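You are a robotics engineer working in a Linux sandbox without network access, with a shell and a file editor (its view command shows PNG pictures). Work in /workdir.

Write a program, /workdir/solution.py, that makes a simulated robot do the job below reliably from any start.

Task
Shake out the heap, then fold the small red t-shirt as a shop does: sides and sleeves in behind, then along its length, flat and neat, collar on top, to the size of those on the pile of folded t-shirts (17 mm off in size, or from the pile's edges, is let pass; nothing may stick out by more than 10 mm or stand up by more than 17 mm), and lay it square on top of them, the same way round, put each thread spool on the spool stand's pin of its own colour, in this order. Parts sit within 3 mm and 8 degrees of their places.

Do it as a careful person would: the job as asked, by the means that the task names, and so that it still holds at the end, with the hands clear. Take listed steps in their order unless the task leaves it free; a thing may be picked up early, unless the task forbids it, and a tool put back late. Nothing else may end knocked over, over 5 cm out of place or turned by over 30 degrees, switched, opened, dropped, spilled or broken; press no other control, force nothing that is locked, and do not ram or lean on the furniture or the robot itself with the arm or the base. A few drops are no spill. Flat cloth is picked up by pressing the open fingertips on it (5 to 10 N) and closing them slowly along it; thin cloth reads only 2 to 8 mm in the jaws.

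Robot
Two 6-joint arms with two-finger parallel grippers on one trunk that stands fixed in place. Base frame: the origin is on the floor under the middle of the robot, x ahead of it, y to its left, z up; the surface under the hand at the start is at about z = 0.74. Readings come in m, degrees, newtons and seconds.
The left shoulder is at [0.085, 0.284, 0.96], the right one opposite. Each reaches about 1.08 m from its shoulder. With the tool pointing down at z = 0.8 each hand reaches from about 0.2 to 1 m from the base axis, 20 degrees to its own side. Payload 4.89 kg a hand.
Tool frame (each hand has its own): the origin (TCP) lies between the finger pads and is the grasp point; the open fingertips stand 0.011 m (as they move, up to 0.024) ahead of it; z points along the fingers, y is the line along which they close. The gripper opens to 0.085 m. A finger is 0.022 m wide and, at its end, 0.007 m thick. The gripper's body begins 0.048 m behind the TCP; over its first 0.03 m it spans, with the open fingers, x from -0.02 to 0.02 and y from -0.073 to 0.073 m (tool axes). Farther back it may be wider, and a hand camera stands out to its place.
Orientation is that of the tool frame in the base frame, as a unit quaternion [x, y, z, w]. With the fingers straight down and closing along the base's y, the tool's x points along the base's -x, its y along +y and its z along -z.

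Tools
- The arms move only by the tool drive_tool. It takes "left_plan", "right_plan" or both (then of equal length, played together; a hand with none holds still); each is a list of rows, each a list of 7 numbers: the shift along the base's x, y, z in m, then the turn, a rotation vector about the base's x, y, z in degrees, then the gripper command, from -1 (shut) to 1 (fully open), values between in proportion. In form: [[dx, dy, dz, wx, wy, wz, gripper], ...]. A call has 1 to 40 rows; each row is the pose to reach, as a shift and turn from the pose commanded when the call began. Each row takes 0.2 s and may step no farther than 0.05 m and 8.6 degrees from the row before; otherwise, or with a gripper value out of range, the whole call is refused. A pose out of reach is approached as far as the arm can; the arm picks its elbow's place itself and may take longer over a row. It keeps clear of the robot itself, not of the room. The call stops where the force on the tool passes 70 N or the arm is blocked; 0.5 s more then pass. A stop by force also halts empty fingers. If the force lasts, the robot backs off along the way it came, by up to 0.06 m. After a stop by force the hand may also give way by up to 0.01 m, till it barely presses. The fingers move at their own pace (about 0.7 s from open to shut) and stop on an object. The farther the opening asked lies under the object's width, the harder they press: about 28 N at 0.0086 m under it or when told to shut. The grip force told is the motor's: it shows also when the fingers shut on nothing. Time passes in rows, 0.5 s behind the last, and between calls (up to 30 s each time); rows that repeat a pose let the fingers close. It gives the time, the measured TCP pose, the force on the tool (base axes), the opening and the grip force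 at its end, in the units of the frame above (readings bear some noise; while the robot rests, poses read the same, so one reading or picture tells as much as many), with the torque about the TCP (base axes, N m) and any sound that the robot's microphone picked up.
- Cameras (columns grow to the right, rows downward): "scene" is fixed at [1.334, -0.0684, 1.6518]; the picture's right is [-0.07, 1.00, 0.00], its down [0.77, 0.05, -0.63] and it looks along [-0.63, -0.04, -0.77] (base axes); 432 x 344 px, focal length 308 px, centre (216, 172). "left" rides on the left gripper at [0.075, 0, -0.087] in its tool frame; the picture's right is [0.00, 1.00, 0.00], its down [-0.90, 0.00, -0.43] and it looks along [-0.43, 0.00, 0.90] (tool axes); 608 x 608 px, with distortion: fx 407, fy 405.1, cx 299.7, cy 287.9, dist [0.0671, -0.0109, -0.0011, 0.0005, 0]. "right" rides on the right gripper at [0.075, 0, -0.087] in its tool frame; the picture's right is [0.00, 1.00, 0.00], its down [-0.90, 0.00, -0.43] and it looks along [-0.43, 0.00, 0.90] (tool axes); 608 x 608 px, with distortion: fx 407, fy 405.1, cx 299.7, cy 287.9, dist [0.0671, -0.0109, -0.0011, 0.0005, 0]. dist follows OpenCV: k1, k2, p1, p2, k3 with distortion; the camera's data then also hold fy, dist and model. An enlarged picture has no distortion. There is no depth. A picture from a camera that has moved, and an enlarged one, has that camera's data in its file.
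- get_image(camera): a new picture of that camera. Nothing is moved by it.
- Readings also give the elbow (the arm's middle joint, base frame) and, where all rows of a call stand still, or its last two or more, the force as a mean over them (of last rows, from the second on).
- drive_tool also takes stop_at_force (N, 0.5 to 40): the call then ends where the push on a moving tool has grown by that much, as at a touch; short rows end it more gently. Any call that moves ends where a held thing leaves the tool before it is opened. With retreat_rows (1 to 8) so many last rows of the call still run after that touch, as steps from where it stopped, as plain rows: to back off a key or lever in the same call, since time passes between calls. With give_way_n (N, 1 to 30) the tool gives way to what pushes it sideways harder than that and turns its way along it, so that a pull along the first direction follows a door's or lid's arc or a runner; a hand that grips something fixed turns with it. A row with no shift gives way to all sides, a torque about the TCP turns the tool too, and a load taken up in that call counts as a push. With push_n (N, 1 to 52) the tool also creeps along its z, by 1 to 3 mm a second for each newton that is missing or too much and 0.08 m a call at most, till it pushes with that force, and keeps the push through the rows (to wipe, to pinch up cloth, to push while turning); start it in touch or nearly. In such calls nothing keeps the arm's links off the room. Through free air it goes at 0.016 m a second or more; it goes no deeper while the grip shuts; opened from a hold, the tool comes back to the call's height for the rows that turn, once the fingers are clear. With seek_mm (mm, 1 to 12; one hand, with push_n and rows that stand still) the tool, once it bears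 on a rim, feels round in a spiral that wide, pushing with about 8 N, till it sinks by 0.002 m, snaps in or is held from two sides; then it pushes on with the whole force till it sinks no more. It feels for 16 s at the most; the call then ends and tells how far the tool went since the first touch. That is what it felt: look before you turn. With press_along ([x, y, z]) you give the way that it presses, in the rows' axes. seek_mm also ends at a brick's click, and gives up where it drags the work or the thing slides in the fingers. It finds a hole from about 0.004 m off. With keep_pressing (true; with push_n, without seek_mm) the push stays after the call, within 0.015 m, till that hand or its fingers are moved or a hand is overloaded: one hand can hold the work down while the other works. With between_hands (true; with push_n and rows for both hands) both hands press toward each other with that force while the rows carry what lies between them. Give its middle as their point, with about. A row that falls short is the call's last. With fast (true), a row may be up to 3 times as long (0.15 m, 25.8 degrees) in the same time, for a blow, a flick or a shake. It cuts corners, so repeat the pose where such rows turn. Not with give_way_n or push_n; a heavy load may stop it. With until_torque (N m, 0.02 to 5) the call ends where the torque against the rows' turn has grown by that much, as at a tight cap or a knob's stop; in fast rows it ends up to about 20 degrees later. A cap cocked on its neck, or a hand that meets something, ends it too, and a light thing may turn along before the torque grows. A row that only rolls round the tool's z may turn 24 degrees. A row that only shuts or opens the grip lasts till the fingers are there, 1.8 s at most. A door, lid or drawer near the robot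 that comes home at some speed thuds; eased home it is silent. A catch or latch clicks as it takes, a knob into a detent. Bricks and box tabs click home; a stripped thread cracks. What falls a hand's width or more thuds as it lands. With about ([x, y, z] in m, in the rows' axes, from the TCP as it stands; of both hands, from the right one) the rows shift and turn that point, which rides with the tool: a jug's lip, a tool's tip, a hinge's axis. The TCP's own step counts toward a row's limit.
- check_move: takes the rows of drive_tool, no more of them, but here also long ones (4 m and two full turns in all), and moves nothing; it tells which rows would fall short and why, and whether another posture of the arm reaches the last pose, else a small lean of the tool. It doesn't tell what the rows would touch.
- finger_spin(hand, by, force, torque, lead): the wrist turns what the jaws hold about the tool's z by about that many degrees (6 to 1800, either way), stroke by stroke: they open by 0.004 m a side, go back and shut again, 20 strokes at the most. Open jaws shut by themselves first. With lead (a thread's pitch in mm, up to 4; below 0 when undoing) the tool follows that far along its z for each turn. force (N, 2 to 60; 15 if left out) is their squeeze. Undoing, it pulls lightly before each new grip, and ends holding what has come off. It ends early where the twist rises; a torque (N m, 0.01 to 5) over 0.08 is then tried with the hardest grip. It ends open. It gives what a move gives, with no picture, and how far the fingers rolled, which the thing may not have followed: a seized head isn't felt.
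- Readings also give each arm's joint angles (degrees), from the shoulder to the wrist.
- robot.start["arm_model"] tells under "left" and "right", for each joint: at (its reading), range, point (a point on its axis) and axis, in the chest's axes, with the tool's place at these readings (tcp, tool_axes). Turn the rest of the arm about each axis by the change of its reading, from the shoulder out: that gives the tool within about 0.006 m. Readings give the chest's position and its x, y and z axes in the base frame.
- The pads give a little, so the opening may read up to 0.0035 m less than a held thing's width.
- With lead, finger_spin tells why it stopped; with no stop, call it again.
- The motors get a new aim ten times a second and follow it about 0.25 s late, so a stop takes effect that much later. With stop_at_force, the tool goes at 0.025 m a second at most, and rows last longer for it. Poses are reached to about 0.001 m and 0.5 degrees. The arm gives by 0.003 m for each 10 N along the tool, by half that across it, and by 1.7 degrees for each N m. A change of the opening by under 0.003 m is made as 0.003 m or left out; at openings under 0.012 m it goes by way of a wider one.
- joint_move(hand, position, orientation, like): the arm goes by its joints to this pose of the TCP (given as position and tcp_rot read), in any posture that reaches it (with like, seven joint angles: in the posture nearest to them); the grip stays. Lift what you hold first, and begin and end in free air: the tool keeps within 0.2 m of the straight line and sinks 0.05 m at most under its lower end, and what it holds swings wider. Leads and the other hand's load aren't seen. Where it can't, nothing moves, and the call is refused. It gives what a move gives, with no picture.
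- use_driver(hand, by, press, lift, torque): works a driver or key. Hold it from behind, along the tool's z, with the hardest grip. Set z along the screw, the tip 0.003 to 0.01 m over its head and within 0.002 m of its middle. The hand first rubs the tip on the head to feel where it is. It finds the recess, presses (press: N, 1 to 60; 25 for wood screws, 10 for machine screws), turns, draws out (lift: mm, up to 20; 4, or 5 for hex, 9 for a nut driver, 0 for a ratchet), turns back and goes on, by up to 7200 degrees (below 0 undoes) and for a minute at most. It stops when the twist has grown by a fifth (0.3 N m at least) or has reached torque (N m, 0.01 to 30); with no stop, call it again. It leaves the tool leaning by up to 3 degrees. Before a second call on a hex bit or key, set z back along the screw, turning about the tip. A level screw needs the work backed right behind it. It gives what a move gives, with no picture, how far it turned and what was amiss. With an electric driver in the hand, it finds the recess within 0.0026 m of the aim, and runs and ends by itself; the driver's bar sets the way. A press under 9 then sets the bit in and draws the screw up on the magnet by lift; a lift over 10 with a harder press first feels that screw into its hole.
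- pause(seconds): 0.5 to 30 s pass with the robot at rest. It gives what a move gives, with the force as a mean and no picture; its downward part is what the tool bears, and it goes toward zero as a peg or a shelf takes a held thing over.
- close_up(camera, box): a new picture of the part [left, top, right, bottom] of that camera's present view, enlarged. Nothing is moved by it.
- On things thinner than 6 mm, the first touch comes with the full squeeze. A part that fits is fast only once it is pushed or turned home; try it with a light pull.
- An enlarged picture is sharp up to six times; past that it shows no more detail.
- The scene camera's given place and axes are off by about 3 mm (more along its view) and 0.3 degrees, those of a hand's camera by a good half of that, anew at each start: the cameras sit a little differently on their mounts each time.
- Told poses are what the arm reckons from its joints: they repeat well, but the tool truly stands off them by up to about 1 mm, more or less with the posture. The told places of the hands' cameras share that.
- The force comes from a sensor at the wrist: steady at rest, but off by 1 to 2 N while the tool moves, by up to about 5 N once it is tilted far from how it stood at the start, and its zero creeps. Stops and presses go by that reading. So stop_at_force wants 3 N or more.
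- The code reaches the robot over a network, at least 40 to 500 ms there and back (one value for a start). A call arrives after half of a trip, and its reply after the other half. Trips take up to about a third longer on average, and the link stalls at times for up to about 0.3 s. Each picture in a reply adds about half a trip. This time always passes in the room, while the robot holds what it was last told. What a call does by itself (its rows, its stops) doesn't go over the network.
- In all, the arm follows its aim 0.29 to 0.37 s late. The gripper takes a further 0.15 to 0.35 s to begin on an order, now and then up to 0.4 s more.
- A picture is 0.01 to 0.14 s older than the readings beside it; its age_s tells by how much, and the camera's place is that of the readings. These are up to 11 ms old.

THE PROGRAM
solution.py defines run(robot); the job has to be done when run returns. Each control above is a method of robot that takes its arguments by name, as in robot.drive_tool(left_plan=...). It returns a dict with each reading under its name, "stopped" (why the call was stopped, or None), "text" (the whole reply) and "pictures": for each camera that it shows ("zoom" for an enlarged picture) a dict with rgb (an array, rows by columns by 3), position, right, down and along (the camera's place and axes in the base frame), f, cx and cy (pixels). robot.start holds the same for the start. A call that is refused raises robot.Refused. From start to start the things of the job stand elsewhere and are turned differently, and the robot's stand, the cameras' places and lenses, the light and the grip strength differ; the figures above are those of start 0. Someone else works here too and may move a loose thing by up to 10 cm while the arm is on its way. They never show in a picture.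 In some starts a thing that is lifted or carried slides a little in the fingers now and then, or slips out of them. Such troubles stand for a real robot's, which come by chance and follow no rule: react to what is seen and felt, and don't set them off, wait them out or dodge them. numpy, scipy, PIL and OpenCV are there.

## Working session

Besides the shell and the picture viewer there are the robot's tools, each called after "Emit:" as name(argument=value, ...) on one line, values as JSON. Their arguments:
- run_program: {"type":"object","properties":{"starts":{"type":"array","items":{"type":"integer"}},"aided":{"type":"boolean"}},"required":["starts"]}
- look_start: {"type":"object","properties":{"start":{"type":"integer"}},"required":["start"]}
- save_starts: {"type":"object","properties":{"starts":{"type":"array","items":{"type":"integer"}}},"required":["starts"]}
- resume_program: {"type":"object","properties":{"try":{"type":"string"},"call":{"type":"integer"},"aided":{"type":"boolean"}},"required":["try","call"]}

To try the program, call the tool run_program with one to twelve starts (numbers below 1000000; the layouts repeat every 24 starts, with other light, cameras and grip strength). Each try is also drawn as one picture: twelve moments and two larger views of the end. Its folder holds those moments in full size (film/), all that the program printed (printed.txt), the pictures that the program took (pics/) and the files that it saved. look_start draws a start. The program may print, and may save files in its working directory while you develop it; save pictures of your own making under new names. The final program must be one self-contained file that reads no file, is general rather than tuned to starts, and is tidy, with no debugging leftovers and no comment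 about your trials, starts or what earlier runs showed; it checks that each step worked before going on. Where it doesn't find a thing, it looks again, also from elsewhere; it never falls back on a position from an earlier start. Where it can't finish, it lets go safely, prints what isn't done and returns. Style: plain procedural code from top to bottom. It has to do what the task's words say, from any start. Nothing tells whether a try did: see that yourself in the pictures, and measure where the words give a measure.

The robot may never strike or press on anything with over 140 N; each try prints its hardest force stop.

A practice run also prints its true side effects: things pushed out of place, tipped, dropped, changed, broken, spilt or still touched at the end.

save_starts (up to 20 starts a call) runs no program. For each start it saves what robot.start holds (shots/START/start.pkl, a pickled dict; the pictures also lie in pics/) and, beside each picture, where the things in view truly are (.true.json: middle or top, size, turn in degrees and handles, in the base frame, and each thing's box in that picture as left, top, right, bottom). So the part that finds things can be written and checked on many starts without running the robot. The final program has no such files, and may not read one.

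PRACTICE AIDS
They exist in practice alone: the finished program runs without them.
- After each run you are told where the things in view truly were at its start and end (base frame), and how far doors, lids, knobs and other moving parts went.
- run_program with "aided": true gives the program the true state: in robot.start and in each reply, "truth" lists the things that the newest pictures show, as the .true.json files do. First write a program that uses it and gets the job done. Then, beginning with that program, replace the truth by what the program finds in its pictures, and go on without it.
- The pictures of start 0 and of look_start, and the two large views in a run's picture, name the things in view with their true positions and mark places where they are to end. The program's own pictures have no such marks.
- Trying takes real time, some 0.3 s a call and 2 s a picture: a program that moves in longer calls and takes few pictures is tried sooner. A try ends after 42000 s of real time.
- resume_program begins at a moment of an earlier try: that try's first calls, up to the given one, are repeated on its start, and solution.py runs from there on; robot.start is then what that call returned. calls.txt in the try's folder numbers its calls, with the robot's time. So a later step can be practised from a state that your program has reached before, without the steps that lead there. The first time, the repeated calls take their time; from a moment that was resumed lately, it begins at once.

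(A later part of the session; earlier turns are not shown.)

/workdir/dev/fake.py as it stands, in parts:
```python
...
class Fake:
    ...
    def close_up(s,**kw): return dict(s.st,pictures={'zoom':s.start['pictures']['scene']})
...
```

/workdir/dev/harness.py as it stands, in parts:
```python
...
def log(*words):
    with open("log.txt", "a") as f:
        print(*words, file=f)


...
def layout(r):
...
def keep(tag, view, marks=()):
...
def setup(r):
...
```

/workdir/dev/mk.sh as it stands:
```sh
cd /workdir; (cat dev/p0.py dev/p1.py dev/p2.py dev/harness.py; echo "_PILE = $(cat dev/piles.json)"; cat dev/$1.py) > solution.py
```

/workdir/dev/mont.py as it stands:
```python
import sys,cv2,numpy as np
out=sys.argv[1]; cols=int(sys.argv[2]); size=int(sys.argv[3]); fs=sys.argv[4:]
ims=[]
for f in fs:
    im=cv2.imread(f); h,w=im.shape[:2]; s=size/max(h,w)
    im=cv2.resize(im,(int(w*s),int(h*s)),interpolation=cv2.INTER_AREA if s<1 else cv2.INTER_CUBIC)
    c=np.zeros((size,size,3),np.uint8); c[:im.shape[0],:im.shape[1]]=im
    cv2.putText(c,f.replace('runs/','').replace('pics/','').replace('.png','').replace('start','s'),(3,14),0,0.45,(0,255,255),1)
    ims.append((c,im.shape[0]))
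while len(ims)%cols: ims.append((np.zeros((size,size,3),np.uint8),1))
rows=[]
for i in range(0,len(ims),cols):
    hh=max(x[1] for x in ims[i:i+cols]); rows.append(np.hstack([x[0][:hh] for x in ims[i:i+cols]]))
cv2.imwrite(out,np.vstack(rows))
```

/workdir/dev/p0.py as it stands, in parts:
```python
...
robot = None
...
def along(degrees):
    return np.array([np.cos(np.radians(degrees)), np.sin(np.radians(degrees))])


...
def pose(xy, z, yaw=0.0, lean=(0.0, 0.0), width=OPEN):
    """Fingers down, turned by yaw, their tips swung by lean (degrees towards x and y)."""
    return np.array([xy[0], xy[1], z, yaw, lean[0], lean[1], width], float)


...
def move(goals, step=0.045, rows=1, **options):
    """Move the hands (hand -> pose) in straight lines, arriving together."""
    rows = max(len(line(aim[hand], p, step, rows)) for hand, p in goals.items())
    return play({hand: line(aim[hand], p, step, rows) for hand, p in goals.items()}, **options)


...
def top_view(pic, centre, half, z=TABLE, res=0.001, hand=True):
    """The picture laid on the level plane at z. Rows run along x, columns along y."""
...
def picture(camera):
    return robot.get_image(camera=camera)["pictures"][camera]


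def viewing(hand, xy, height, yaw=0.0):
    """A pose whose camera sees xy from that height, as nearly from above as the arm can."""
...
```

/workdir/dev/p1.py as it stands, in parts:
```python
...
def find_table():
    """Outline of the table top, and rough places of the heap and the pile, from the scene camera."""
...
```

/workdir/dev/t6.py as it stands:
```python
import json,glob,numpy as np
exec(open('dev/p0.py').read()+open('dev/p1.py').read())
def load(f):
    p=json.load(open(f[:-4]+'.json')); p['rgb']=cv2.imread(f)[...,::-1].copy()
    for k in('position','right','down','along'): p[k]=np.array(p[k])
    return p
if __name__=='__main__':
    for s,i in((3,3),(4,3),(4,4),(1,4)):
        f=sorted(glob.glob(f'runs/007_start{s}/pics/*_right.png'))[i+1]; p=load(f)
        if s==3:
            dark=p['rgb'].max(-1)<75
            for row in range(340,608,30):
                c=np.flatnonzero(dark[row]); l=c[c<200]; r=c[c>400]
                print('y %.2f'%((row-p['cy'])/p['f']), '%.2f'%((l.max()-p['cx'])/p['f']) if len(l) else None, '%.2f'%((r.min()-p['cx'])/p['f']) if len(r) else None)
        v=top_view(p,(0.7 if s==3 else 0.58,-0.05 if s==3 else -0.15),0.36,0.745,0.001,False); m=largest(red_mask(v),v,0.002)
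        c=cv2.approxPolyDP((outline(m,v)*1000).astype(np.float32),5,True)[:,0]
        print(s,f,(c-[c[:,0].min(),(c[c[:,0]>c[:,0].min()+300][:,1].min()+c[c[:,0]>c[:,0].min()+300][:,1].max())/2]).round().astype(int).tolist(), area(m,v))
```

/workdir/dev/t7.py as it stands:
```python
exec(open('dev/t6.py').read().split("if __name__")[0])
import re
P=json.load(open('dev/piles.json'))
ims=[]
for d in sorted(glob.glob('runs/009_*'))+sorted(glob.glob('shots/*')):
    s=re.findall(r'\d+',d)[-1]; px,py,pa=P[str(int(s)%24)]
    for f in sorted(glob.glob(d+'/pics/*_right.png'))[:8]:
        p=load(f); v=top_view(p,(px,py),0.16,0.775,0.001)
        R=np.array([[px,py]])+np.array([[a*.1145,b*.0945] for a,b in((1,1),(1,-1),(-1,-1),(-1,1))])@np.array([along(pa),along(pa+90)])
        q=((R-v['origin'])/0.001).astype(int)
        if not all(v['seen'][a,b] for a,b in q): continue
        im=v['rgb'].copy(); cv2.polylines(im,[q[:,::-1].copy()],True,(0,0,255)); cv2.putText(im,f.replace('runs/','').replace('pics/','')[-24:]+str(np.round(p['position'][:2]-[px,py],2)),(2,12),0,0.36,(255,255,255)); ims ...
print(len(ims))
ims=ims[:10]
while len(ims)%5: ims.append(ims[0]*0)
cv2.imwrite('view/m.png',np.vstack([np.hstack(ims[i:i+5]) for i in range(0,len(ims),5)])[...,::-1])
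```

View /workdir/view/m.png

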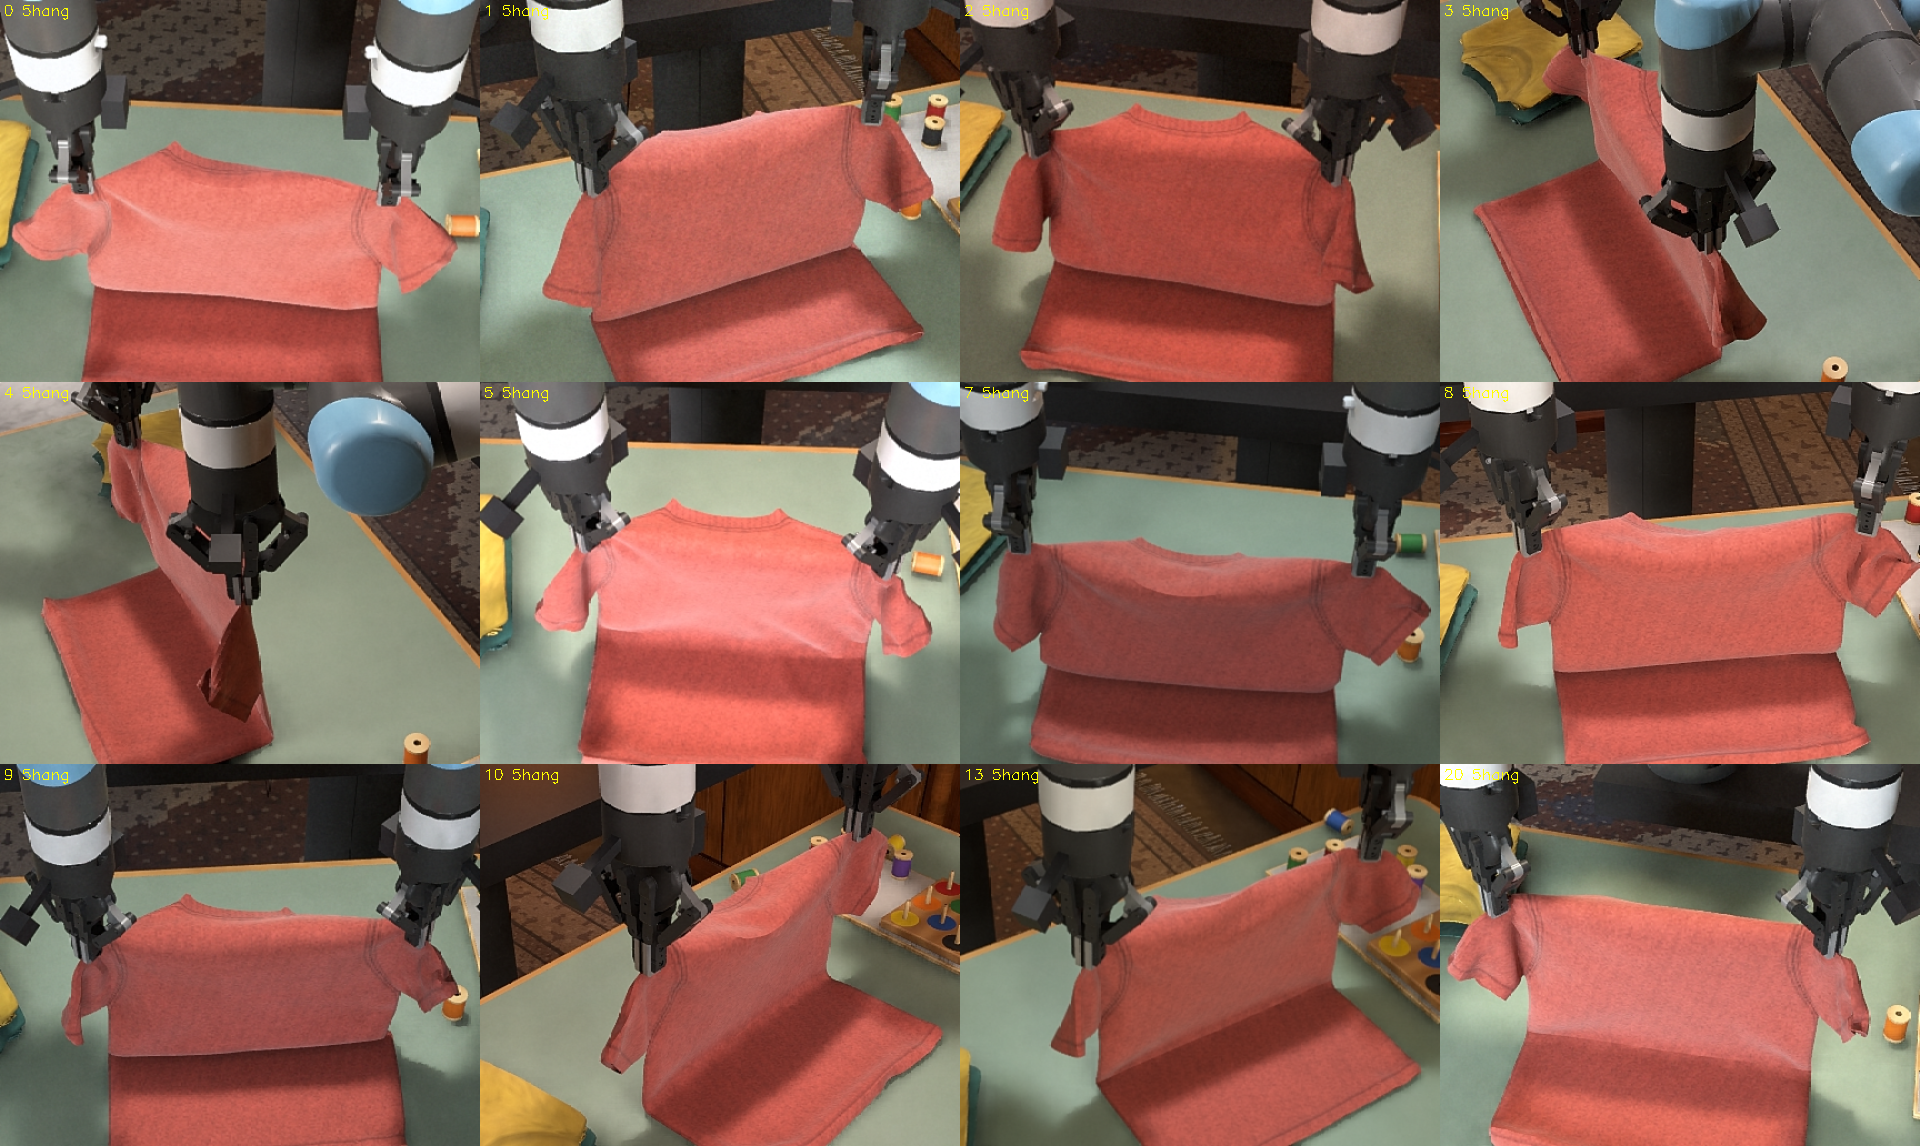

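```bash
cd /workdir; python3 - <<'E'
import json,glob
t=json.load(open('shots/0/pics/000_left.true.json'))
print([k for k in t])
for k in t:
    if k!='things': print(k,str(t[k])[:1500])
for x in t['things']:
    if 'shirt' not in x['name']: print(x)
E
python3 - <<'E'
import cv2,numpy as np
a=cv2.imread('/workdir/shots/0/pics/000_left.png'); b=cv2.imread('/workdir/shots/4/pics/000_left.png')
cv2.imwrite('/workdir/view/m.png',np.hstack([cv2.resize(x[:460],None,fx=1.5,fy=1.5,interpolation=cv2.INTER_CUBIC) for x in (a,b)]))
E
```

```text
['time_s', 'things']
time_s 0.0
{'name': 'red thread spool', 'centre': [0.55, 0.305, 0.767], 'size': [0.026, 0.024, 0.036], 'yaw': 8.0, 'tilt': 0, 'foot_top_z': [0.749, 0.785], 'box': [205, 133, 239, 166]}
{'name': 'orange thread spool', 'centre': [0.67, 0.172, 0.752], 'size': [0.026, 0.024, 0.036], 'yaw': 2.0, 'tilt': 90, 'foot_top_z': [0.736, 0.768], 'box': [93, 246, 136, 270]}
{'name': 'yellow thread spool', 'centre': [0.623, 0.346, 0.767], 'size': [0.026, 0.024, 0.036], 'yaw': 90.0, 'tilt': 0, 'foot_top_z': [0.749, 0.785], 'box': [254, 206, 281, 240]}
{'name': 'green thread spool', 'centre': [0.582, 0.228, 0.767], 'size': [0.026, 0.024, 0.036], 'yaw': 85.0, 'tilt': 0, 'foot_top_z': [0.749, 0.785], 'box': [128, 166, 167, 200]}
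{'name': 'blue thread spool', 'centre': [0.568, 0.346, 0.767], 'size': [0.026, 0.024, 0.036], 'yaw': 90.0, 'tilt': 0, 'foot_top_z': [0.749, 0.785], 'box': [251, 153, 280, 185]}
{'name': 'purple thread spool', 'centre': [0.677, 0.346, 0.767], 'size': [0.026, 0.024, 0.036], 'yaw': 90.0, 'tilt': 0, 'foot_top_z': [0.749, 0.785], 'box': [257, 253, 282, 287]}
{'name': 'black thread spool', 'centre': [0.623, 0.29, 0.767], 'size': [0.026, 0.024, 0.036], 'yaw': 90.0, 'tilt': 0, 'foot_top_z': [0.749, 0.785], 'box': [198, 206, 230, 240]}
{'name': 'grey sewing board', 'centre': [0.705, 0.29, 0.744], 'size': [0.17, 0.33, 0.009], 'yaw': -90.0, 'tilt': 0, 'foot_top_z': [0.74, 0.749], 'box': [125, 134, 297, 395]}
{'name': 'spool stand', 'centre': [0.797, 0.29, 0.77], 'size': [0.154, 0.128, 0.042], 'yaw': -90.0, 'tilt': 0, 'foot_top_z': [0.749, 0.791], 'box': [159, 307, 291, 398]}
```

View /workdir/view/m.png

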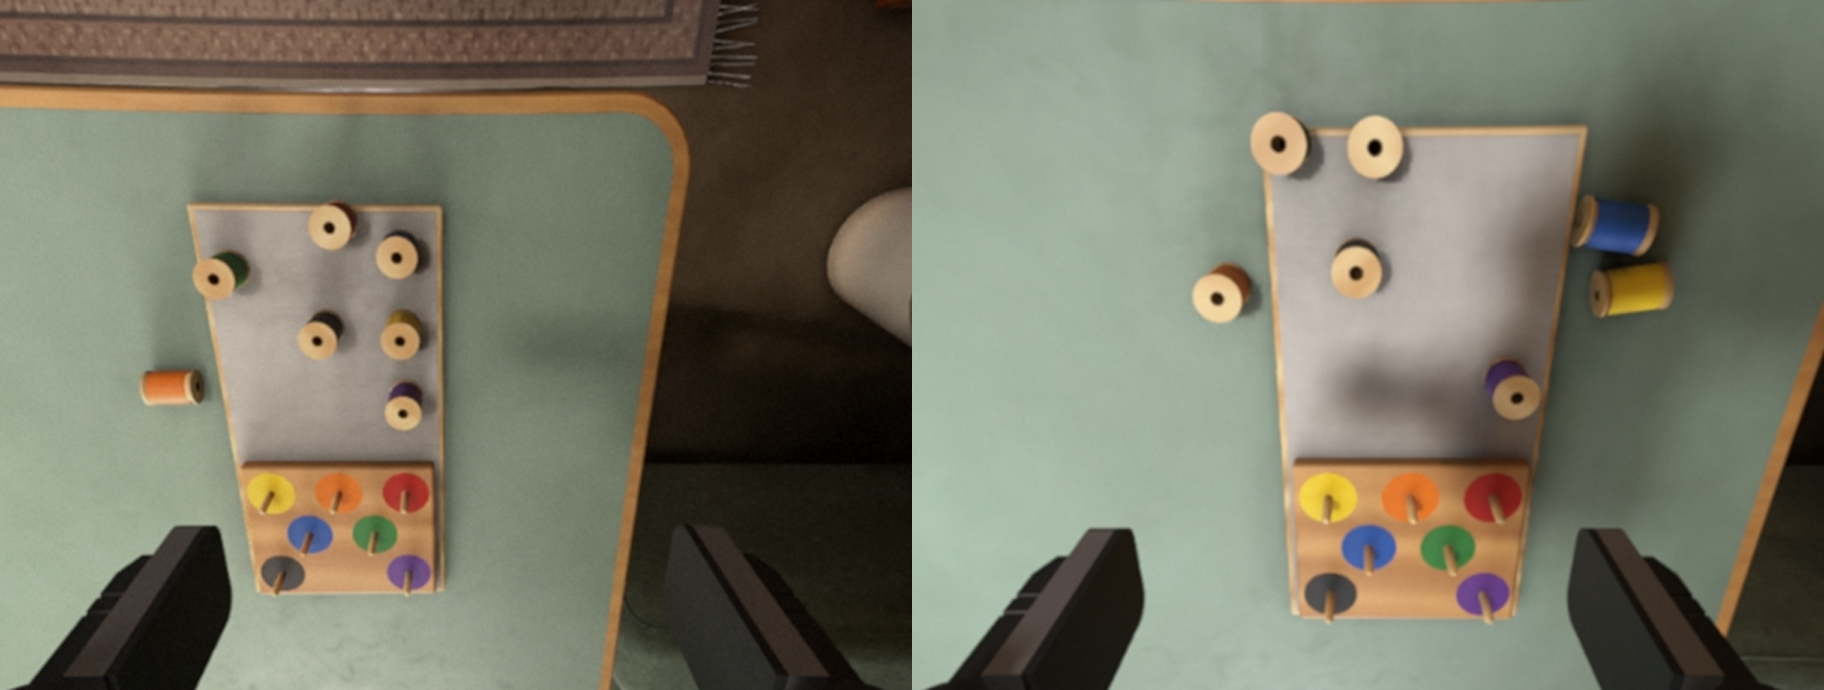

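```bash
cd /workdir; cat > dev/e7.py <<'E'
def run(r):
    setup(r)
    L = layout(r)
    t = r.start["truth"]
    b = np.array([x for x in t if "board" in x["name"]][0]["centre"][:2])
    room = find_table()
    log("room", room)
    centre = (room["low"][0] + 0.16, room["pile"][1] + 0.37)
    away = pose((0.45, max(centre[1] + 0.42, 0.25)), 1.05)
    move({"left": away})
    move({"right": viewing("right", centre, 0.56)})
    picture("right")
    move({"right": viewing("right", room["pile"], 0.48)})
    picture("right")
    move({"right": pose((0.45, -0.5), 1.05)})
    s = b + [0.092, 0]
    for xy, h, yaw in ((b - [0.04, 0], 0.42, 0), (b - [0.04, 0.2], 0.34, 90), (s, 0.22, 0), (s, 0.22, 90), (s, 0.22, 150), (s, 0.22, -90)):
        p = viewing("left", xy, h, yaw)
        log("view", np.round(p, 3))
        move({"left": p})
        picture("left")
    robot.close_up(camera="left", box=[150, 50, 450, 350])
E
sh dev/mk.sh e7; python3 dev/fake.py 6 19 3
```

```text
6 ok 29.0 
19 ok 29.8 
3 ok 29.8 
```

Emit:
run_program(starts=[6,11,15,16,17,19,22,27], aided=true)

```text
start 6: the program ran to its end; ended at 38 s after 20 calls; force stops 0; side effects: none; picture: runs/010_start6/film.png
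truly, at the start (base frame, m): small red t-shirt middle [0.943, -0.499, 0.772], its own corners (two of the hem, then the upper outer ends) [[0.864, -0.505, 0.741], [0.936, -0.495, 0.741], [0.994, -0.596, 0.741], [0.886, -0.423, 0.741]], the middle of its top edge [1.027, -0.52, 0.745], 20% lying open; red thread spool middle [0.461, 0.191, 0.752], turned 87.0 degrees; orange thread spool middle [0.658, 0.131, 0.752], turned -173.0 degrees; yellow thread spool middle [0.573, 0.296, 0.767], turned 90.0 degrees; green thread spool middle [0.543, 0.167, 0.767], turned 170.0 degrees; blue thread spool middle [0.529, 0.257, 0.767], turned 102.0 degrees; purple thread spool middle [0.611, 0.311, 0.767], turned -93.0 degrees; black thread spool middle [0.573, 0.24, 0.767], turned 90.0 degrees; grey sewing board middle [0.655, 0.24, 0.744], turned -90.0 degrees; spool stand middle [0.747, 0.24, 0.77], turned -90.0 degrees
truly, at the end (base frame, m): small red t-shirt middle [0.943, -0.499, 0.772], its own corners (two of the hem, then the upper outer ends) [[0.864, -0.505, 0.741], [0.936, -0.495, 0.741], [0.994, -0.596, 0.741], [0.886, -0.423, 0.741]], the middle of its top edge [1.027, -0.52, 0.745], 20% lying open; red thread spool middle [0.461, 0.191, 0.752], turned 87.0 degrees; orange thread spool middle [0.658, 0.131, 0.752], turned -173.0 degrees; yellow thread spool middle [0.573, 0.296, 0.767], turned 90.0 degrees; green thread spool middle [0.543, 0.167, 0.767], turned 170.0 degrees; blue thread spool middle [0.529, 0.257, 0.767], turned 102.0 degrees; purple thread spool middle [0.611, 0.311, 0.767], turned -93.0 degrees; black thread spool middle [0.573, 0.24, 0.767], turned 90.0 degrees; spool stand middle [0.747, 0.24, 0.77], turned -90.0 degrees; grey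 sewing board middle [0.655, 0.24, 0.744], turned -90.0 degrees; folded t-shirt middle [0.639, -0.467, 0.771], turned -96.0 degrees; folded t-shirt middle [0.649, -0.469, 0.75], turned -99.0 degrees

start 11: the program ran to its end; ended at 38 s after 20 calls; force stops 0; side effects: none; picture: runs/010_start11/film.png
truly, at the start (base frame, m): small red t-shirt middle [1.0, -0.393, 0.772], its own corners (two of the hem, then the upper outer ends) [[0.926, -0.42, 0.741], [0.993, -0.391, 0.741], [1.076, -0.473, 0.741], [0.926, -0.335, 0.741]], the middle of its top edge [1.087, -0.391, 0.745], 21% lying open; red thread spool middle [0.568, 0.34, 0.767], turned 90.0 degrees; orange thread spool middle [0.657, 0.226, 0.752], turned -178.0 degrees; yellow thread spool middle [0.623, 0.396, 0.767], turned 90.0 degrees; green thread spool middle [0.568, 0.284, 0.767], turned 90.0 degrees; blue thread spool middle [0.545, 0.388, 0.767], turned 173.0 degrees; purple thread spool middle [0.681, 0.412, 0.767], turned 26.0 degrees; black thread spool middle [0.623, 0.34, 0.767], turned 90.0 degrees; grey sewing board middle [0.705, 0.34, 0.744], turned -90.0 degrees; spool stand middle [0.797, 0.34, 0.77], turned -90.0 degrees; folded t-shirt middle [0.65, -0.409, 0.771], turned -92.0 degrees; folded t-shirt middle [0.66, -0.408, 0.75], turned -95.0 degrees
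truly, at the end (base frame, m): small red t-shirt middle [1.0, -0.393, 0.772], its own corners (two of the hem, then the upper outer ends) [[0.926, -0.42, 0.741], [0.993, -0.391, 0.741], [1.076, -0.473, 0.741], [0.926, -0.335, 0.741]], the middle of its top edge [1.087, -0.391, 0.745], 21% lying open; orange thread spool middle [0.657, 0.226, 0.752], turned -178.0 degrees; yellow thread spool middle [0.623, 0.396, 0.767], turned 90.0 degrees; blue thread spool middle [0.545, 0.388, 0.767], turned 173.0 degrees; purple thread spool middle [0.681, 0.412, 0.767], turned 26.0 degrees; spool stand middle [0.797, 0.34, 0.77], turned -90.0 degrees; grey sewing board middle [0.705, 0.34, 0.744], turned -90.0 degrees; folded t-shirt middle [0.65, -0.409, 0.771], turned -92.0 degrees; folded t-shirt middle [0.66, -0.408, 0.75], turned -95.0 degrees

start 15: the program ran to its end; ended at 39 s after 20 calls; force stops 0; side effects: none; picture: runs/010_start15/film.png
truly, at the start (base frame, m): small red t-shirt middle [1.02, -0.431, 0.772], its own corners (two of the hem, then the upper outer ends) [[0.941, -0.419, 0.741], [1.014, -0.427, 0.741], [1.048, -0.538, 0.741], [0.982, -0.345, 0.741]], the middle of its top edge [1.097, -0.471, 0.745], 21% lying open; red thread spool middle [0.526, 0.217, 0.758], turned 36.0 degrees; orange thread spool middle [0.721, 0.171, 0.758], turned 58.0 degrees; yellow thread spool middle [0.623, 0.346, 0.767], turned 90.0 degrees; green thread spool middle [0.587, 0.221, 0.767], turned 129.0 degrees; blue thread spool middle [0.509, 0.399, 0.752], turned -128.0 degrees; purple thread spool middle [0.677, 0.346, 0.767], turned 90.0 degrees; black thread spool middle [0.623, 0.29, 0.767], turned 90.0 degrees; grey sewing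 board middle [0.705, 0.29, 0.744], turned -90.0 degrees; spool stand middle [0.797, 0.29, 0.77], turned -90.0 degrees; folded t-shirt middle [0.689, -0.467, 0.771], turned -113.0 degrees
truly, at the end (base frame, m): small red t-shirt middle [1.02, -0.431, 0.772], its own corners (two of the hem, then the upper outer ends) [[0.941, -0.419, 0.741], [1.014, -0.427, 0.741], [1.048, -0.538, 0.741], [0.982, -0.345, 0.741]], the middle of its top edge [1.097, -0.471, 0.745], 21% lying open; red thread spool middle [0.526, 0.217, 0.758], turned 36.0 degrees; orange thread spool middle [0.721, 0.171, 0.758], turned 58.0 degrees; yellow thread spool middle [0.623, 0.346, 0.767], turned 90.0 degrees; green thread spool middle [0.587, 0.221, 0.767], turned 129.0 degrees; blue thread spool middle [0.509, 0.399, 0.752], turned -128.0 degrees; purple thread spool middle [0.677, 0.346, 0.767], turned 90.0 degrees; black thread spool middle [0.623, 0.29, 0.767], turned 90.0 degrees; spool stand middle [0.797, 0.29, 0.77], turned -90.0 degrees; grey sewing board middle [0.705, 0.29, 0.744], turned -90.0 degrees; folded t-shirt middle [0.689, -0.467, 0.771], turned -113.0 degrees; folded t-shirt middle [0.698, -0.462, 0.75], turned -115.0 degrees

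start 16: the program ran to its end; ended at 43 s after 20 calls; force stops 0; side effects: none; picture: runs/010_start16/film.png
truly, at the start (base frame, m): small red t-shirt middle [1.001, -0.394, 0.772], its own corners (two of the hem, then the upper outer ends) [[0.93, -0.428, 0.741], [0.994, -0.394, 0.741], [1.084, -0.467, 0.741], [0.921, -0.344, 0.741]], the middle of its top edge [1.087, -0.384, 0.745], 20% lying open; red thread spool middle [0.583, 0.262, 0.767], turned -76.0 degrees; orange thread spool middle [0.689, 0.235, 0.767], turned 177.0 degrees; yellow thread spool middle [0.623, 0.346, 0.767], turned 90.0 degrees; green thread spool middle [0.614, 0.177, 0.752], turned 6.0 degrees; blue thread spool middle [0.511, 0.372, 0.752], turned -79.0 degrees; purple thread spool middle [0.677, 0.346, 0.767], turned 90.0 degrees; black thread spool middle [0.635, 0.257, 0.767], turned -14.0 degrees; grey sewing board middle [0.705, 0.29, 0.744], turned -90.0 degrees; spool stand middle [0.797, 0.29, 0.77], turned -90.0 degrees; folded t-shirt middle [0.646, -0.43, 0.771], turned -106.0 degrees; folded t-shirt middle [0.656, -0.429, 0.75], turned -108.0 degrees
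truly, at the end (base frame, m): small red t-shirt middle [1.001, -0.394, 0.772], its own corners (two of the hem, then the upper outer ends) [[0.93, -0.428, 0.741], [0.994, -0.394, 0.741], [1.084, -0.467, 0.741], [0.921, -0.344, 0.741]], the middle of its top edge [1.087, -0.384, 0.745], 20% lying open; red thread spool middle [0.583, 0.262, 0.767], turned -76.0 degrees; orange thread spool middle [0.689, 0.235, 0.767], turned 177.0 degrees; yellow thread spool middle [0.623, 0.346, 0.767], turned 90.0 degrees; green thread spool middle [0.614, 0.177, 0.752], turned 6.0 degrees; blue thread spool middle [0.511, 0.372, 0.752], turned -79.0 degrees; purple thread spool middle [0.677, 0.346, 0.767], turned 90.0 degrees; black thread spool middle [0.635, 0.257, 0.767], turned -14.0 degrees; spool stand middle [0.797, 0.29, 0.77], turned -90.0 degrees; grey sewing board middle [0.705, 0.29, 0.744], turned -90.0 degrees; folded t-shirt middle [0.646, -0.43, 0.771], turned -106.0 degrees; folded t-shirt middle [0.656, -0.429, 0.75], turned -108.0 degrees

start 17: the program ran to its end; ended at 37 s after 20 calls; force stops 0; side effects: none; picture: runs/010_start17/film.png
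truly, at the start (base frame, m): small red t-shirt middle [0.778, -0.371, 0.772], its own corners (two of the hem, then the upper outer ends) [[0.7, -0.387, 0.741], [0.77, -0.369, 0.741], [0.841, -0.462, 0.741], [0.712, -0.303, 0.741]], the middle of its top edge [0.864, -0.382, 0.745], 20% lying open; red thread spool middle [0.368, 0.39, 0.767], turned 90.0 degrees; orange thread spool middle [0.558, 0.269, 0.758], turned -118.0 degrees; yellow thread spool middle [0.412, 0.463, 0.767], turned -152.0 degrees; green thread spool middle [0.327, 0.311, 0.758], turned 102.0 degrees; blue thread spool middle [0.368, 0.446, 0.767], turned 90.0 degrees; purple thread spool middle [0.477, 0.446, 0.767], turned 90.0 degrees; black thread spool middle [0.432, 0.364, 0.767], turned -131.0 degrees; grey sewing board middle [0.505, 0.39, 0.744], turned -90.0 degrees; spool stand middle [0.597, 0.39, 0.77], turned -90.0 degrees; folded t-shirt middle [0.486, -0.348, 0.771], turned -89.0 degrees
truly, at the end (base frame, m): small red t-shirt middle [0.778, -0.371, 0.772], its own corners (two of the hem, then the upper outer ends) [[0.7, -0.387, 0.741], [0.77, -0.369, 0.741], [0.841, -0.462, 0.741], [0.712, -0.303, 0.741]], the middle of its top edge [0.864, -0.382, 0.745], 20% lying open; red thread spool middle [0.368, 0.39, 0.767], turned 90.0 degrees; orange thread spool middle [0.558, 0.269, 0.758], turned -118.0 degrees; green thread spool middle [0.327, 0.311, 0.758], turned 102.0 degrees; blue thread spool middle [0.368, 0.446, 0.767], turned 90.0 degrees; purple thread spool middle [0.477, 0.446, 0.767], turned 90.0 degrees; black thread spool middle [0.432, 0.364, 0.767], turned -131.0 degrees; spool stand middle [0.597, 0.39, 0.77], turned -90.0 degrees; grey sewing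 board middle [0.505, 0.39, 0.744], turned -90.0 degrees; folded t-shirt middle [0.486, -0.348, 0.771], turned -89.0 degrees; folded t-shirt middle [0.496, -0.344, 0.75], turned -91.0 degrees

start 19: the program ran to its end; ended at 35 s after 20 calls; force stops 0; side effects: none; picture: runs/010_start19/film.png
truly, at the start (base frame, m): small red t-shirt middle [0.946, -0.458, 0.772], its own corners (two of the hem, then the upper outer ends) [[0.869, -0.475, 0.741], [0.939, -0.456, 0.741], [1.011, -0.548, 0.741], [0.88, -0.391, 0.741]], the middle of its top edge [1.033, -0.468, 0.745], 20% lying open; red thread spool middle [0.518, 0.24, 0.767], turned 90.0 degrees; orange thread spool middle [0.655, 0.133, 0.752], turned -3.0 degrees; yellow thread spool middle [0.559, 0.302, 0.767], turned -124.0 degrees; green thread spool middle [0.534, 0.166, 0.767], turned -165.0 degrees; blue thread spool middle [0.503, 0.292, 0.767], turned -85.0 degrees; purple thread spool middle [0.627, 0.296, 0.767], turned 90.0 degrees; black thread spool middle [0.61, 0.213, 0.767], turned 71.0 degrees; grey sewing board middle [0.655, 0.24, 0.744], turned -90.0 degrees; spool stand middle [0.747, 0.24, 0.77], turned -90.0 degrees; folded t-shirt middle [0.615, -0.47, 0.771], turned -90.0 degrees; folded t-shirt middle [0.625, -0.467, 0.75], turned -93.0 degrees
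truly, at the end (base frame, m): small red t-shirt middle [0.946, -0.458, 0.772], its own corners (two of the hem, then the upper outer ends) [[0.869, -0.475, 0.741], [0.939, -0.456, 0.741], [1.011, -0.548, 0.741], [0.88, -0.391, 0.741]], the middle of its top edge [1.033, -0.468, 0.745], 20% lying open; red thread spool middle [0.518, 0.24, 0.767], turned 90.0 degrees; orange thread spool middle [0.655, 0.133, 0.752], turned -3.0 degrees; yellow thread spool middle [0.559, 0.302, 0.767], turned -124.0 degrees; green thread spool middle [0.534, 0.166, 0.767], turned -165.0 degrees; blue thread spool middle [0.503, 0.292, 0.767], turned -85.0 degrees; purple thread spool middle [0.627, 0.296, 0.767], turned 90.0 degrees; black thread spool middle [0.61, 0.213, 0.767], turned 71.0 degrees; spool stand middle [0.747, 0.24, 0.77], turned -90.0 degrees; grey sewing board middle [0.655, 0.24, 0.744], turned -90.0 degrees; folded t-shirt middle [0.615, -0.47, 0.771], turned -90.0 degrees; folded t-shirt middle [0.625, -0.467, 0.75], turned -93.0 degrees

start 22: the program ran to its end; ended at 36 s after 20 calls; force stops 0; side effects: none; picture: runs/010_start22/film.png
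truly, at the start (base frame, m): small red t-shirt middle [0.971, -0.36, 0.772], its own corners (two of the hem, then the upper outer ends) [[0.894, -0.343, 0.741], [0.966, -0.355, 0.741], [0.992, -0.468, 0.741], [0.94, -0.271, 0.741]], the middle of its top edge [1.046, -0.404, 0.745], 21% lying open; red thread spool middle [0.518, 0.34, 0.767], turned 90.0 degrees; orange thread spool middle [0.648, 0.301, 0.767], turned -137.0 degrees; yellow thread spool middle [0.57, 0.415, 0.767], turned 15.0 degrees; green thread spool middle [0.533, 0.271, 0.767], turned 170.0 degrees; blue thread spool middle [0.482, 0.442, 0.752], turned 39.0 degrees; purple thread spool middle [0.631, 0.423, 0.767], turned -158.0 degrees; black thread spool middle [0.598, 0.336, 0.767], turned -125.0 degrees; grey sewing board middle [0.655, 0.34, 0.744], turned -90.0 degrees; spool stand middle [0.747, 0.34, 0.77], turned -90.0 degrees; folded t-shirt middle [0.585, -0.403, 0.771], turned -85.0 degrees; folded t-shirt middle [0.597, -0.395, 0.75], turned -87.0 degrees
truly, at the end (base frame, m): small red t-shirt middle [0.971, -0.36, 0.772], its own corners (two of the hem, then the upper outer ends) [[0.894, -0.343, 0.741], [0.966, -0.355, 0.741], [0.992, -0.468, 0.741], [0.94, -0.271, 0.741]], the middle of its top edge [1.046, -0.404, 0.745], 21% lying open; red thread spool middle [0.518, 0.34, 0.767], turned 90.0 degrees; orange thread spool middle [0.648, 0.301, 0.767], turned -137.0 degrees; green thread spool middle [0.533, 0.271, 0.767], turned 170.0 degrees; purple thread spool middle [0.631, 0.423, 0.767], turned -158.0 degrees; black thread spool middle [0.598, 0.336, 0.767], turned -125.0 degrees; spool stand middle [0.747, 0.34, 0.77], turned -90.0 degrees; grey sewing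 board middle [0.655, 0.34, 0.744], turned -90.0 degrees; folded t-shirt middle [0.585, -0.403, 0.771], turned -85.0 degrees; folded t-shirt middle [0.597, -0.395, 0.75], turned -87.0 degrees

start 27: the program ran to its end; ended at 39 s after 20 calls; force stops 0; side effects: none; picture: runs/010_start27/film.png
truly, at the start (base frame, m): small red t-shirt middle [1.033, -0.452, 0.772], its own corners (two of the hem, then the upper outer ends) [[0.956, -0.433, 0.741], [1.027, -0.447, 0.741], [1.051, -0.561, 0.741], [1.003, -0.362, 0.741]], the middle of its top edge [1.106, -0.498, 0.745], 20% lying open; red thread spool middle [0.618, 0.34, 0.767], turned 90.0 degrees; orange thread spool middle [0.7, 0.211, 0.758], turned -24.0 degrees; yellow thread spool middle [0.687, 0.417, 0.767], turned -72.0 degrees; green thread spool middle [0.578, 0.25, 0.758], turned -122.0 degrees; blue thread spool middle [0.618, 0.396, 0.767], turned 90.0 degrees; purple thread spool middle [0.727, 0.396, 0.767], turned 90.0 degrees; black thread spool middle [0.673, 0.34, 0.767], turned 90.0 degrees; grey sewing board middle [0.755, 0.34, 0.744], turned -90.0 degrees; spool stand middle [0.847, 0.34, 0.77], turned -90.0 degrees
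truly, at the end (base frame, m): small red t-shirt middle [1.033, -0.452, 0.772], its own corners (two of the hem, then the upper outer ends) [[0.956, -0.433, 0.741], [1.027, -0.447, 0.741], [1.051, -0.561, 0.741], [1.003, -0.362, 0.741]], the middle of its top edge [1.106, -0.498, 0.745], 20% lying open; red thread spool middle [0.618, 0.34, 0.767], turned 90.0 degrees; orange thread spool middle [0.7, 0.211, 0.758], turned -24.0 degrees; yellow thread spool middle [0.687, 0.417, 0.767], turned -72.0 degrees; green thread spool middle [0.578, 0.25, 0.758], turned -122.0 degrees; blue thread spool middle [0.618, 0.396, 0.767], turned 90.0 degrees; purple thread spool middle [0.727, 0.396, 0.767], turned 90.0 degrees; black thread spool middle [0.673, 0.34, 0.767], turned 90.0 degrees; spool stand middle [0.847, 0.34, 0.77], turned -90.0 degrees; grey sewing board middle [0.755, 0.34, 0.744], turned -90.0 degrees; folded t-shirt middle [0.771, -0.403, 0.771], turned -81.0 degrees
```

```bash
cd /workdir; ls runs/010_start6/pics | grep -v json; ls runs/010_start6/pics | grep true; python3 dev/t7.py; sed -i "s#runs/009_\*#runs/010_*#" dev/t7.py; python3 dev/t7.py; cp view/m.png view/m1.png; python3 dev/mont.py view/m2.png 4 480 $(ls runs/010_start16/pics/*_left.png | tail -6) runs/010_start16/pics/*zoom.png $(ls runs/010_start16/pics/*_right.png | sed -n 2p); grep -h "^view\|^room" runs/010_start27/log.txt
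```

```text
000_left.png
000_right.png
000_scene.png
001_scene.png
004_right.png
007_right.png
011_left.png
013_left.png
016_left.png
018_left.png
021_left.png
024_left.png
025_zoom.png
0
8
room {'low': array([ 0.54 , -0.608]), 'high': array([1.216, 0.472]), 'heap': array([ 1.02123503, -0.41154133]), 'pile': array([ 0.77143811, -0.38586734])}
view [  0.769   0.34    1.059   0.    -12.5    -0.      0.085]
view [ 7.15e-01  1.94e-01  9.79e-01  9.00e+01 -0.00e+00 -1.25e+01  8.50e-02]
view [  0.897   0.34    0.861   0.    -10.51   -0.202   0.085]
view [ 8.47e-01  3.94e-01  8.59e-01  9.00e+01 -0.00e+00 -1.25e+01  8.50e-02]
view [ 8.0000e-01  3.6700e-01  8.5900e-01  1.5000e+02  1.0825e+01 -6.2500e+00
view [ 8.47e-01  2.86e-01  8.59e-01 -9.00e+01 -0.00e+00  1.25e+01  8.50e-02]Traceback (most recent call last):
  File "/workdir/dev/t7.py", line 16, in <module>
    cv2.imwrite('view/m.png',np.vstack([np.hstack(ims[i:i+5]) for i in range(0,len(ims),5)])[...,::-1])
                             ~~~~~~~~~^^^^^^^^^^^^^^^^^^^^^^^^^^^^^^^^^^^^^^^^^^^^^^^^^^^^^^
    return _nx.concatenate(arrs, 0, dtype=dtype, casting=casting)
           ~~~~~~~~~~~~~~~^^^^^^^^^^^^^^^^^^^^^^^^^^^^^^^^^^^^^^^
ValueError: need at least one array to concatenate
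```

View /workdir/view/m1.png

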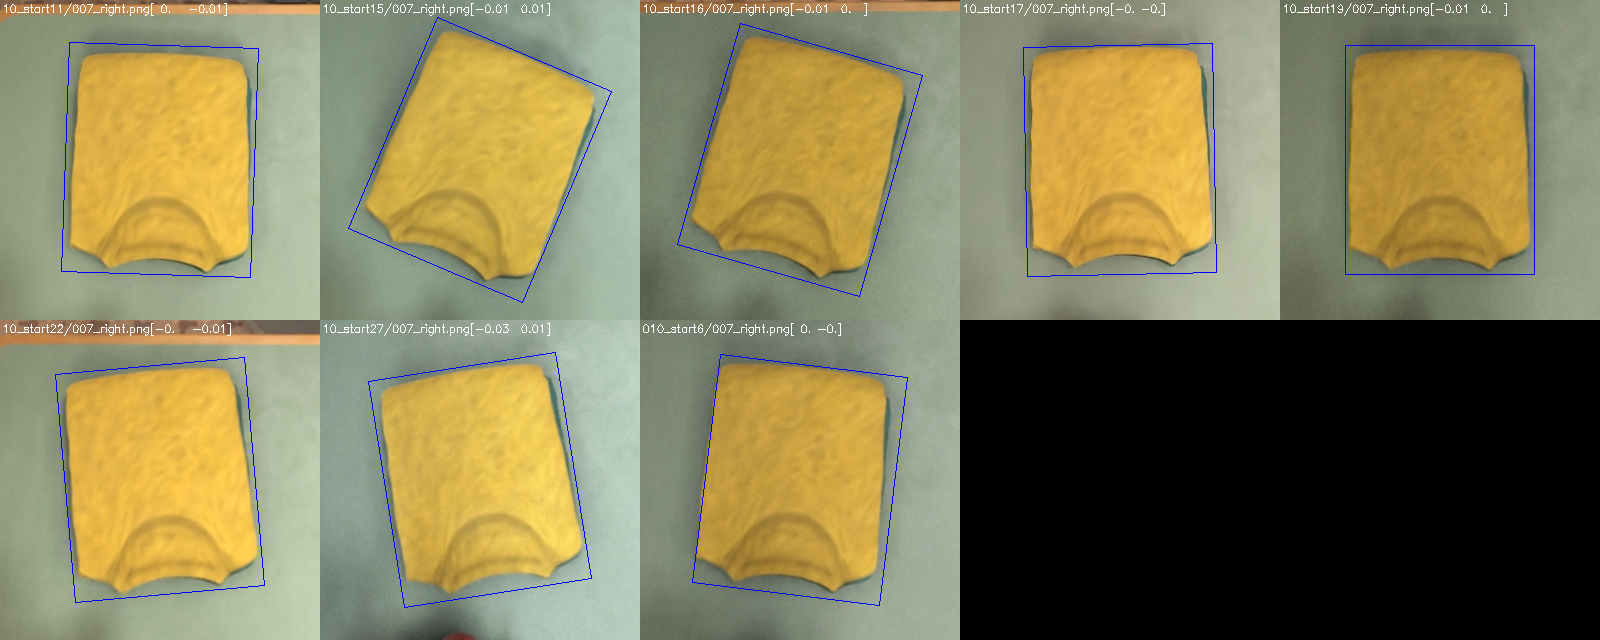

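View /workdir/view/m2.png

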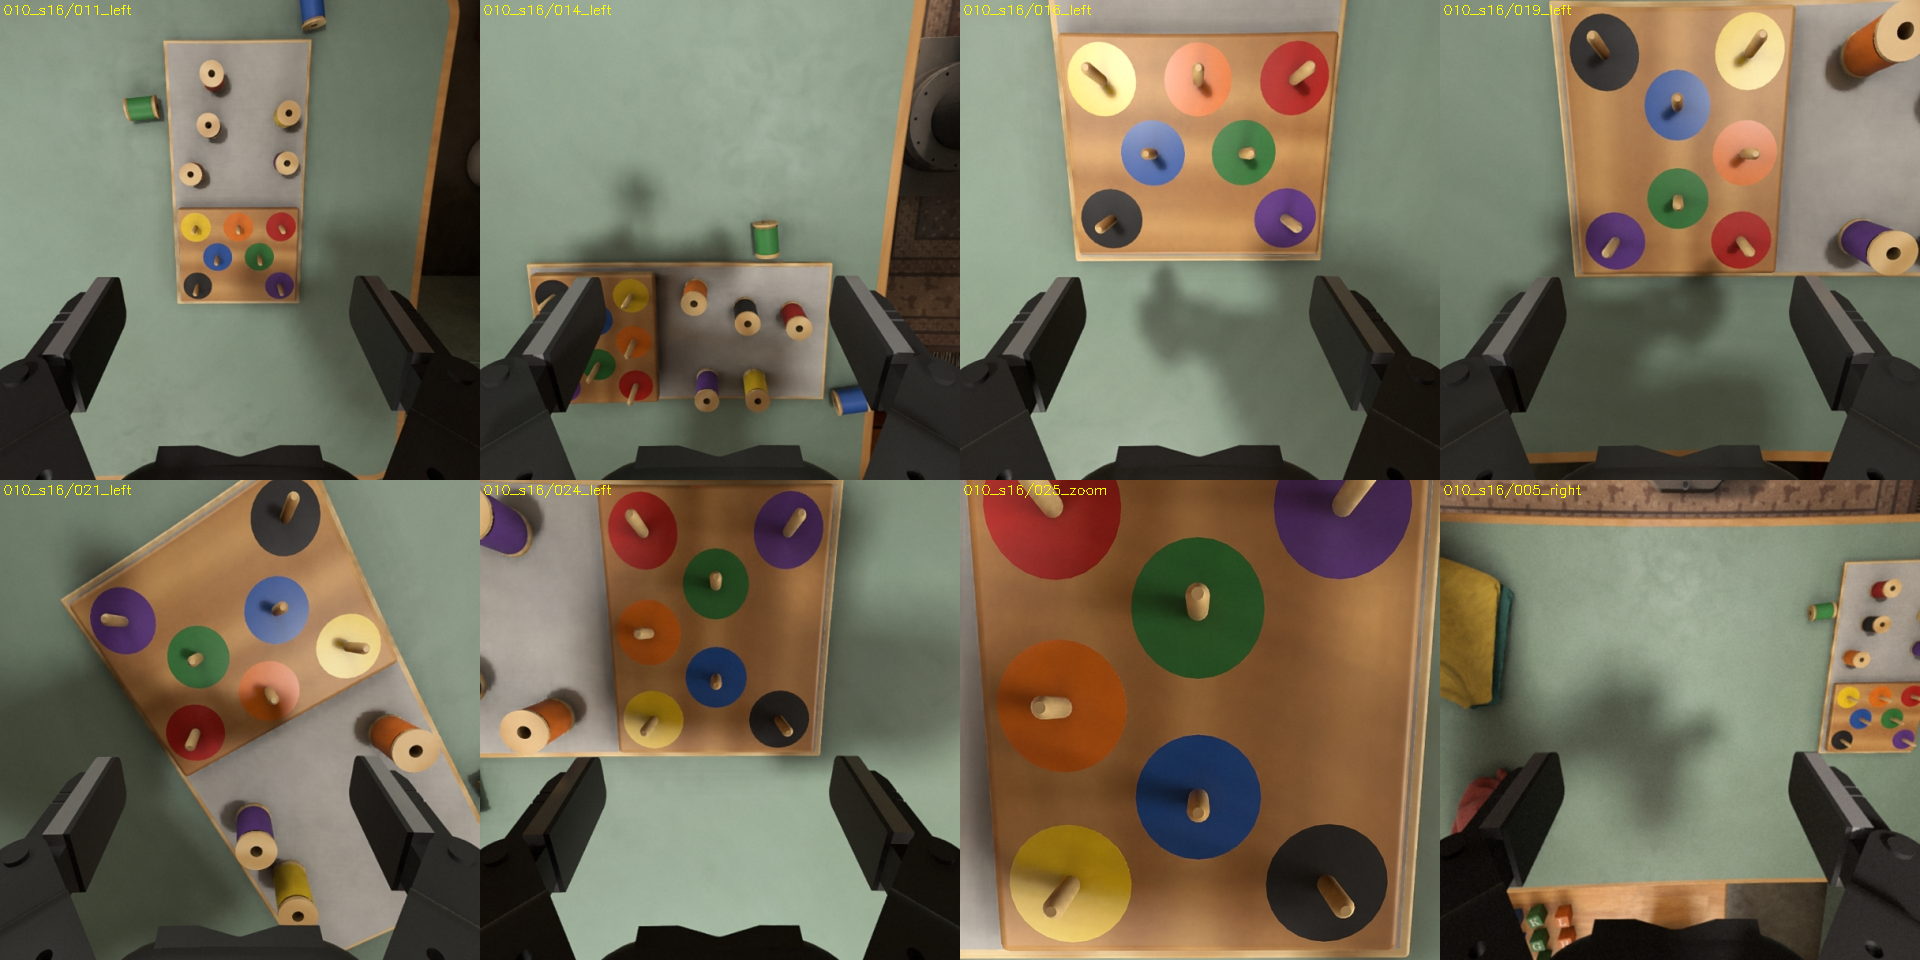

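```bash
cd /workdir; cat > dev/t8.py <<'E'
exec(open('dev/t6.py').read().split("if __name__")[0])
import re
from scipy import ndimage
def truth(L):
    T={}
    for f in glob.glob(f'shots/{L}/pics/*.true.json'):
        for x in json.load(open(f))['things']: T.setdefault(x['name'],x)
    return T
def edges(view):
    c=np.log(cv2.GaussianBlur(view['rgb'].astype(np.float32),(0,0),0.0005/view['res'])+12)
    g=[cv2.Sobel(c,cv2.CV_32F,0,1)/8,cv2.Sobel(c,cv2.CV_32F,1,0)/8]
    return g
def rim(view,centre,radius,span):
    ang=np.arange(0,360,5); ways=np.array([along(a) for a in ang]); rs=radius+np.linspace(-span,span,33)
    pts=(centre+ways[:,None]*rs[None,:,None]-view['origin'])/view['res']
    img=cv2.GaussianBlur(view['rgb'].astype(np.float32),(0,0),0.0004/view['res'])
    prof=cv2.remap(img,pts[...,1].astype(np.float32),pts[...,0].astype(np.float32),cv2.INTER_LINEAR)
    d=np.linalg.norm(prof[:,4:]-prof[:,:-4],axis=-1)
    w=np.maximum(d-0.7*d.max(1,keepdims=True),0)+1e-9
    r=(w*rs[2:-2]).sum(1)/w.sum(1)
    A=np.c_[ways,np.ones(len(r))]; keep=np.ones(len(r),bool)
    for tol in (0.002,0.001,0.0006,0.0005):
        fit=np.linalg.lstsq(A[keep],r[keep],rcond=None)[0]; keep=np.abs(A@fit-r)<tol
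    return centre+fit[:2],fit[2],keep.mean()
if __name__=='__main__':
  offs={'yellow':(-0.0405,-0.055),'orange':(-0.0405,0),'red':(-0.0405,0.055),'blue':(0,-0.0275),'green':(0,0.0275),'black':(0.0405,-0.055),'purple':(0.0405,0.055)}
  for d in sorted(glob.glob('runs/010_*')):
    s=int(re.findall(r'\d+',d)[-1]); T=truth(s%24); st=np.array(T['grey sewing board']['centre'][:2])+[0.092,0]
    fs=sorted(glob.glob(d+'/pics/*_left.png'))[-4:]
    for z in (0.761,):
      out=[]
      for f in fs:
        p=load(f); v=top_view(p,st,0.1,z,0.0005)
        res=[]
        for k,o in offs.items():
            c=st+o
            for span in (0.005,0.002): c,r,q=rim(v,c,0.019,span)
            res.append([*(c-st),r,q])
        out.append(res)
      out=np.array(out)
      print(s,z,'mean per view',np.round(out[:,:,:2].mean(1)*1000,2).tolist(),'r',np.round(out[:,:,2].mean()*1000,2),'qmin',out[:,:,3].min().round(2),'scale',np.round(np.ptp(out[:,:,0],axis=1)*1000,1))
  print(np.round((out[[1,3],:,:2].mean(0))*1000,1))
E
python3 dev/t8.py
```

```text
11 0.761 mean per view [[-4.77, -2.4], [-2.86, 0.38], [-4.29, 2.44], [-7.4, -0.39]] r 19.2 qmin 0.83 scale [81.1 81.3 81.3 81.3]
15 0.761 mean per view [[-5.74, -1.88], [-4.06, 0.53], [-5.65, 2.09], [-7.89, -0.6]] r 19.26 qmin 0.86 scale [81.6 81.6 81.5 81.7]
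16 0.761 mean per view [[-6.06, -1.24], [-3.8, 0.6], [-4.78, 2.43], [-8.22, 1.17]] r 19.05 qmin 0.83 scale [80.9 80.9 81.  81. ]
17 0.761 mean per view [[-7.83, -1.92], [-3.91, -2.02], [-2.98, 0.66], [-7.85, 2.0]] r 19.43 qmin 0.83 scale [82.6 82.5 82.3 82.6]
19 0.761 mean per view [[-4.52, -4.28], [-1.58, 1.45], [-4.51, 4.28], [-10.11, -1.26]] r 19.15 qmin 0.75 scale [81.1 81.5 81.  81.1]
22 0.761 mean per view [[-6.16, -2.29], [-3.19, -0.46], [-4.11, 1.8], [-7.96, 0.37]] r 18.64 qmin 0.92 scale [79. 79. 79. 79.]
27 0.761 mean per view [[-7.46, -2.53], [-4.74, -1.66], [-4.84, 0.57], [-8.68, 0.56]] r 19.24 qmin 0.79 scale [81.3 81.4 81.2 81.4]
6 0.761 mean per view [[-5.46, -1.53], [-4.46, 0.79], [-5.64, 2.12], [-7.75, -0.41]] r 19.01 qmin 0.88 scale [80.3 80.3 80.4 80.5]
[[-40.5 -54.1]
 [-40.5   0.1]
 [-40.6  54.4]
 [ -0.4 -26.9]
 [ -0.4  27.3]
 [ 39.8 -54. ]
 [ 39.7  54.5]]
```

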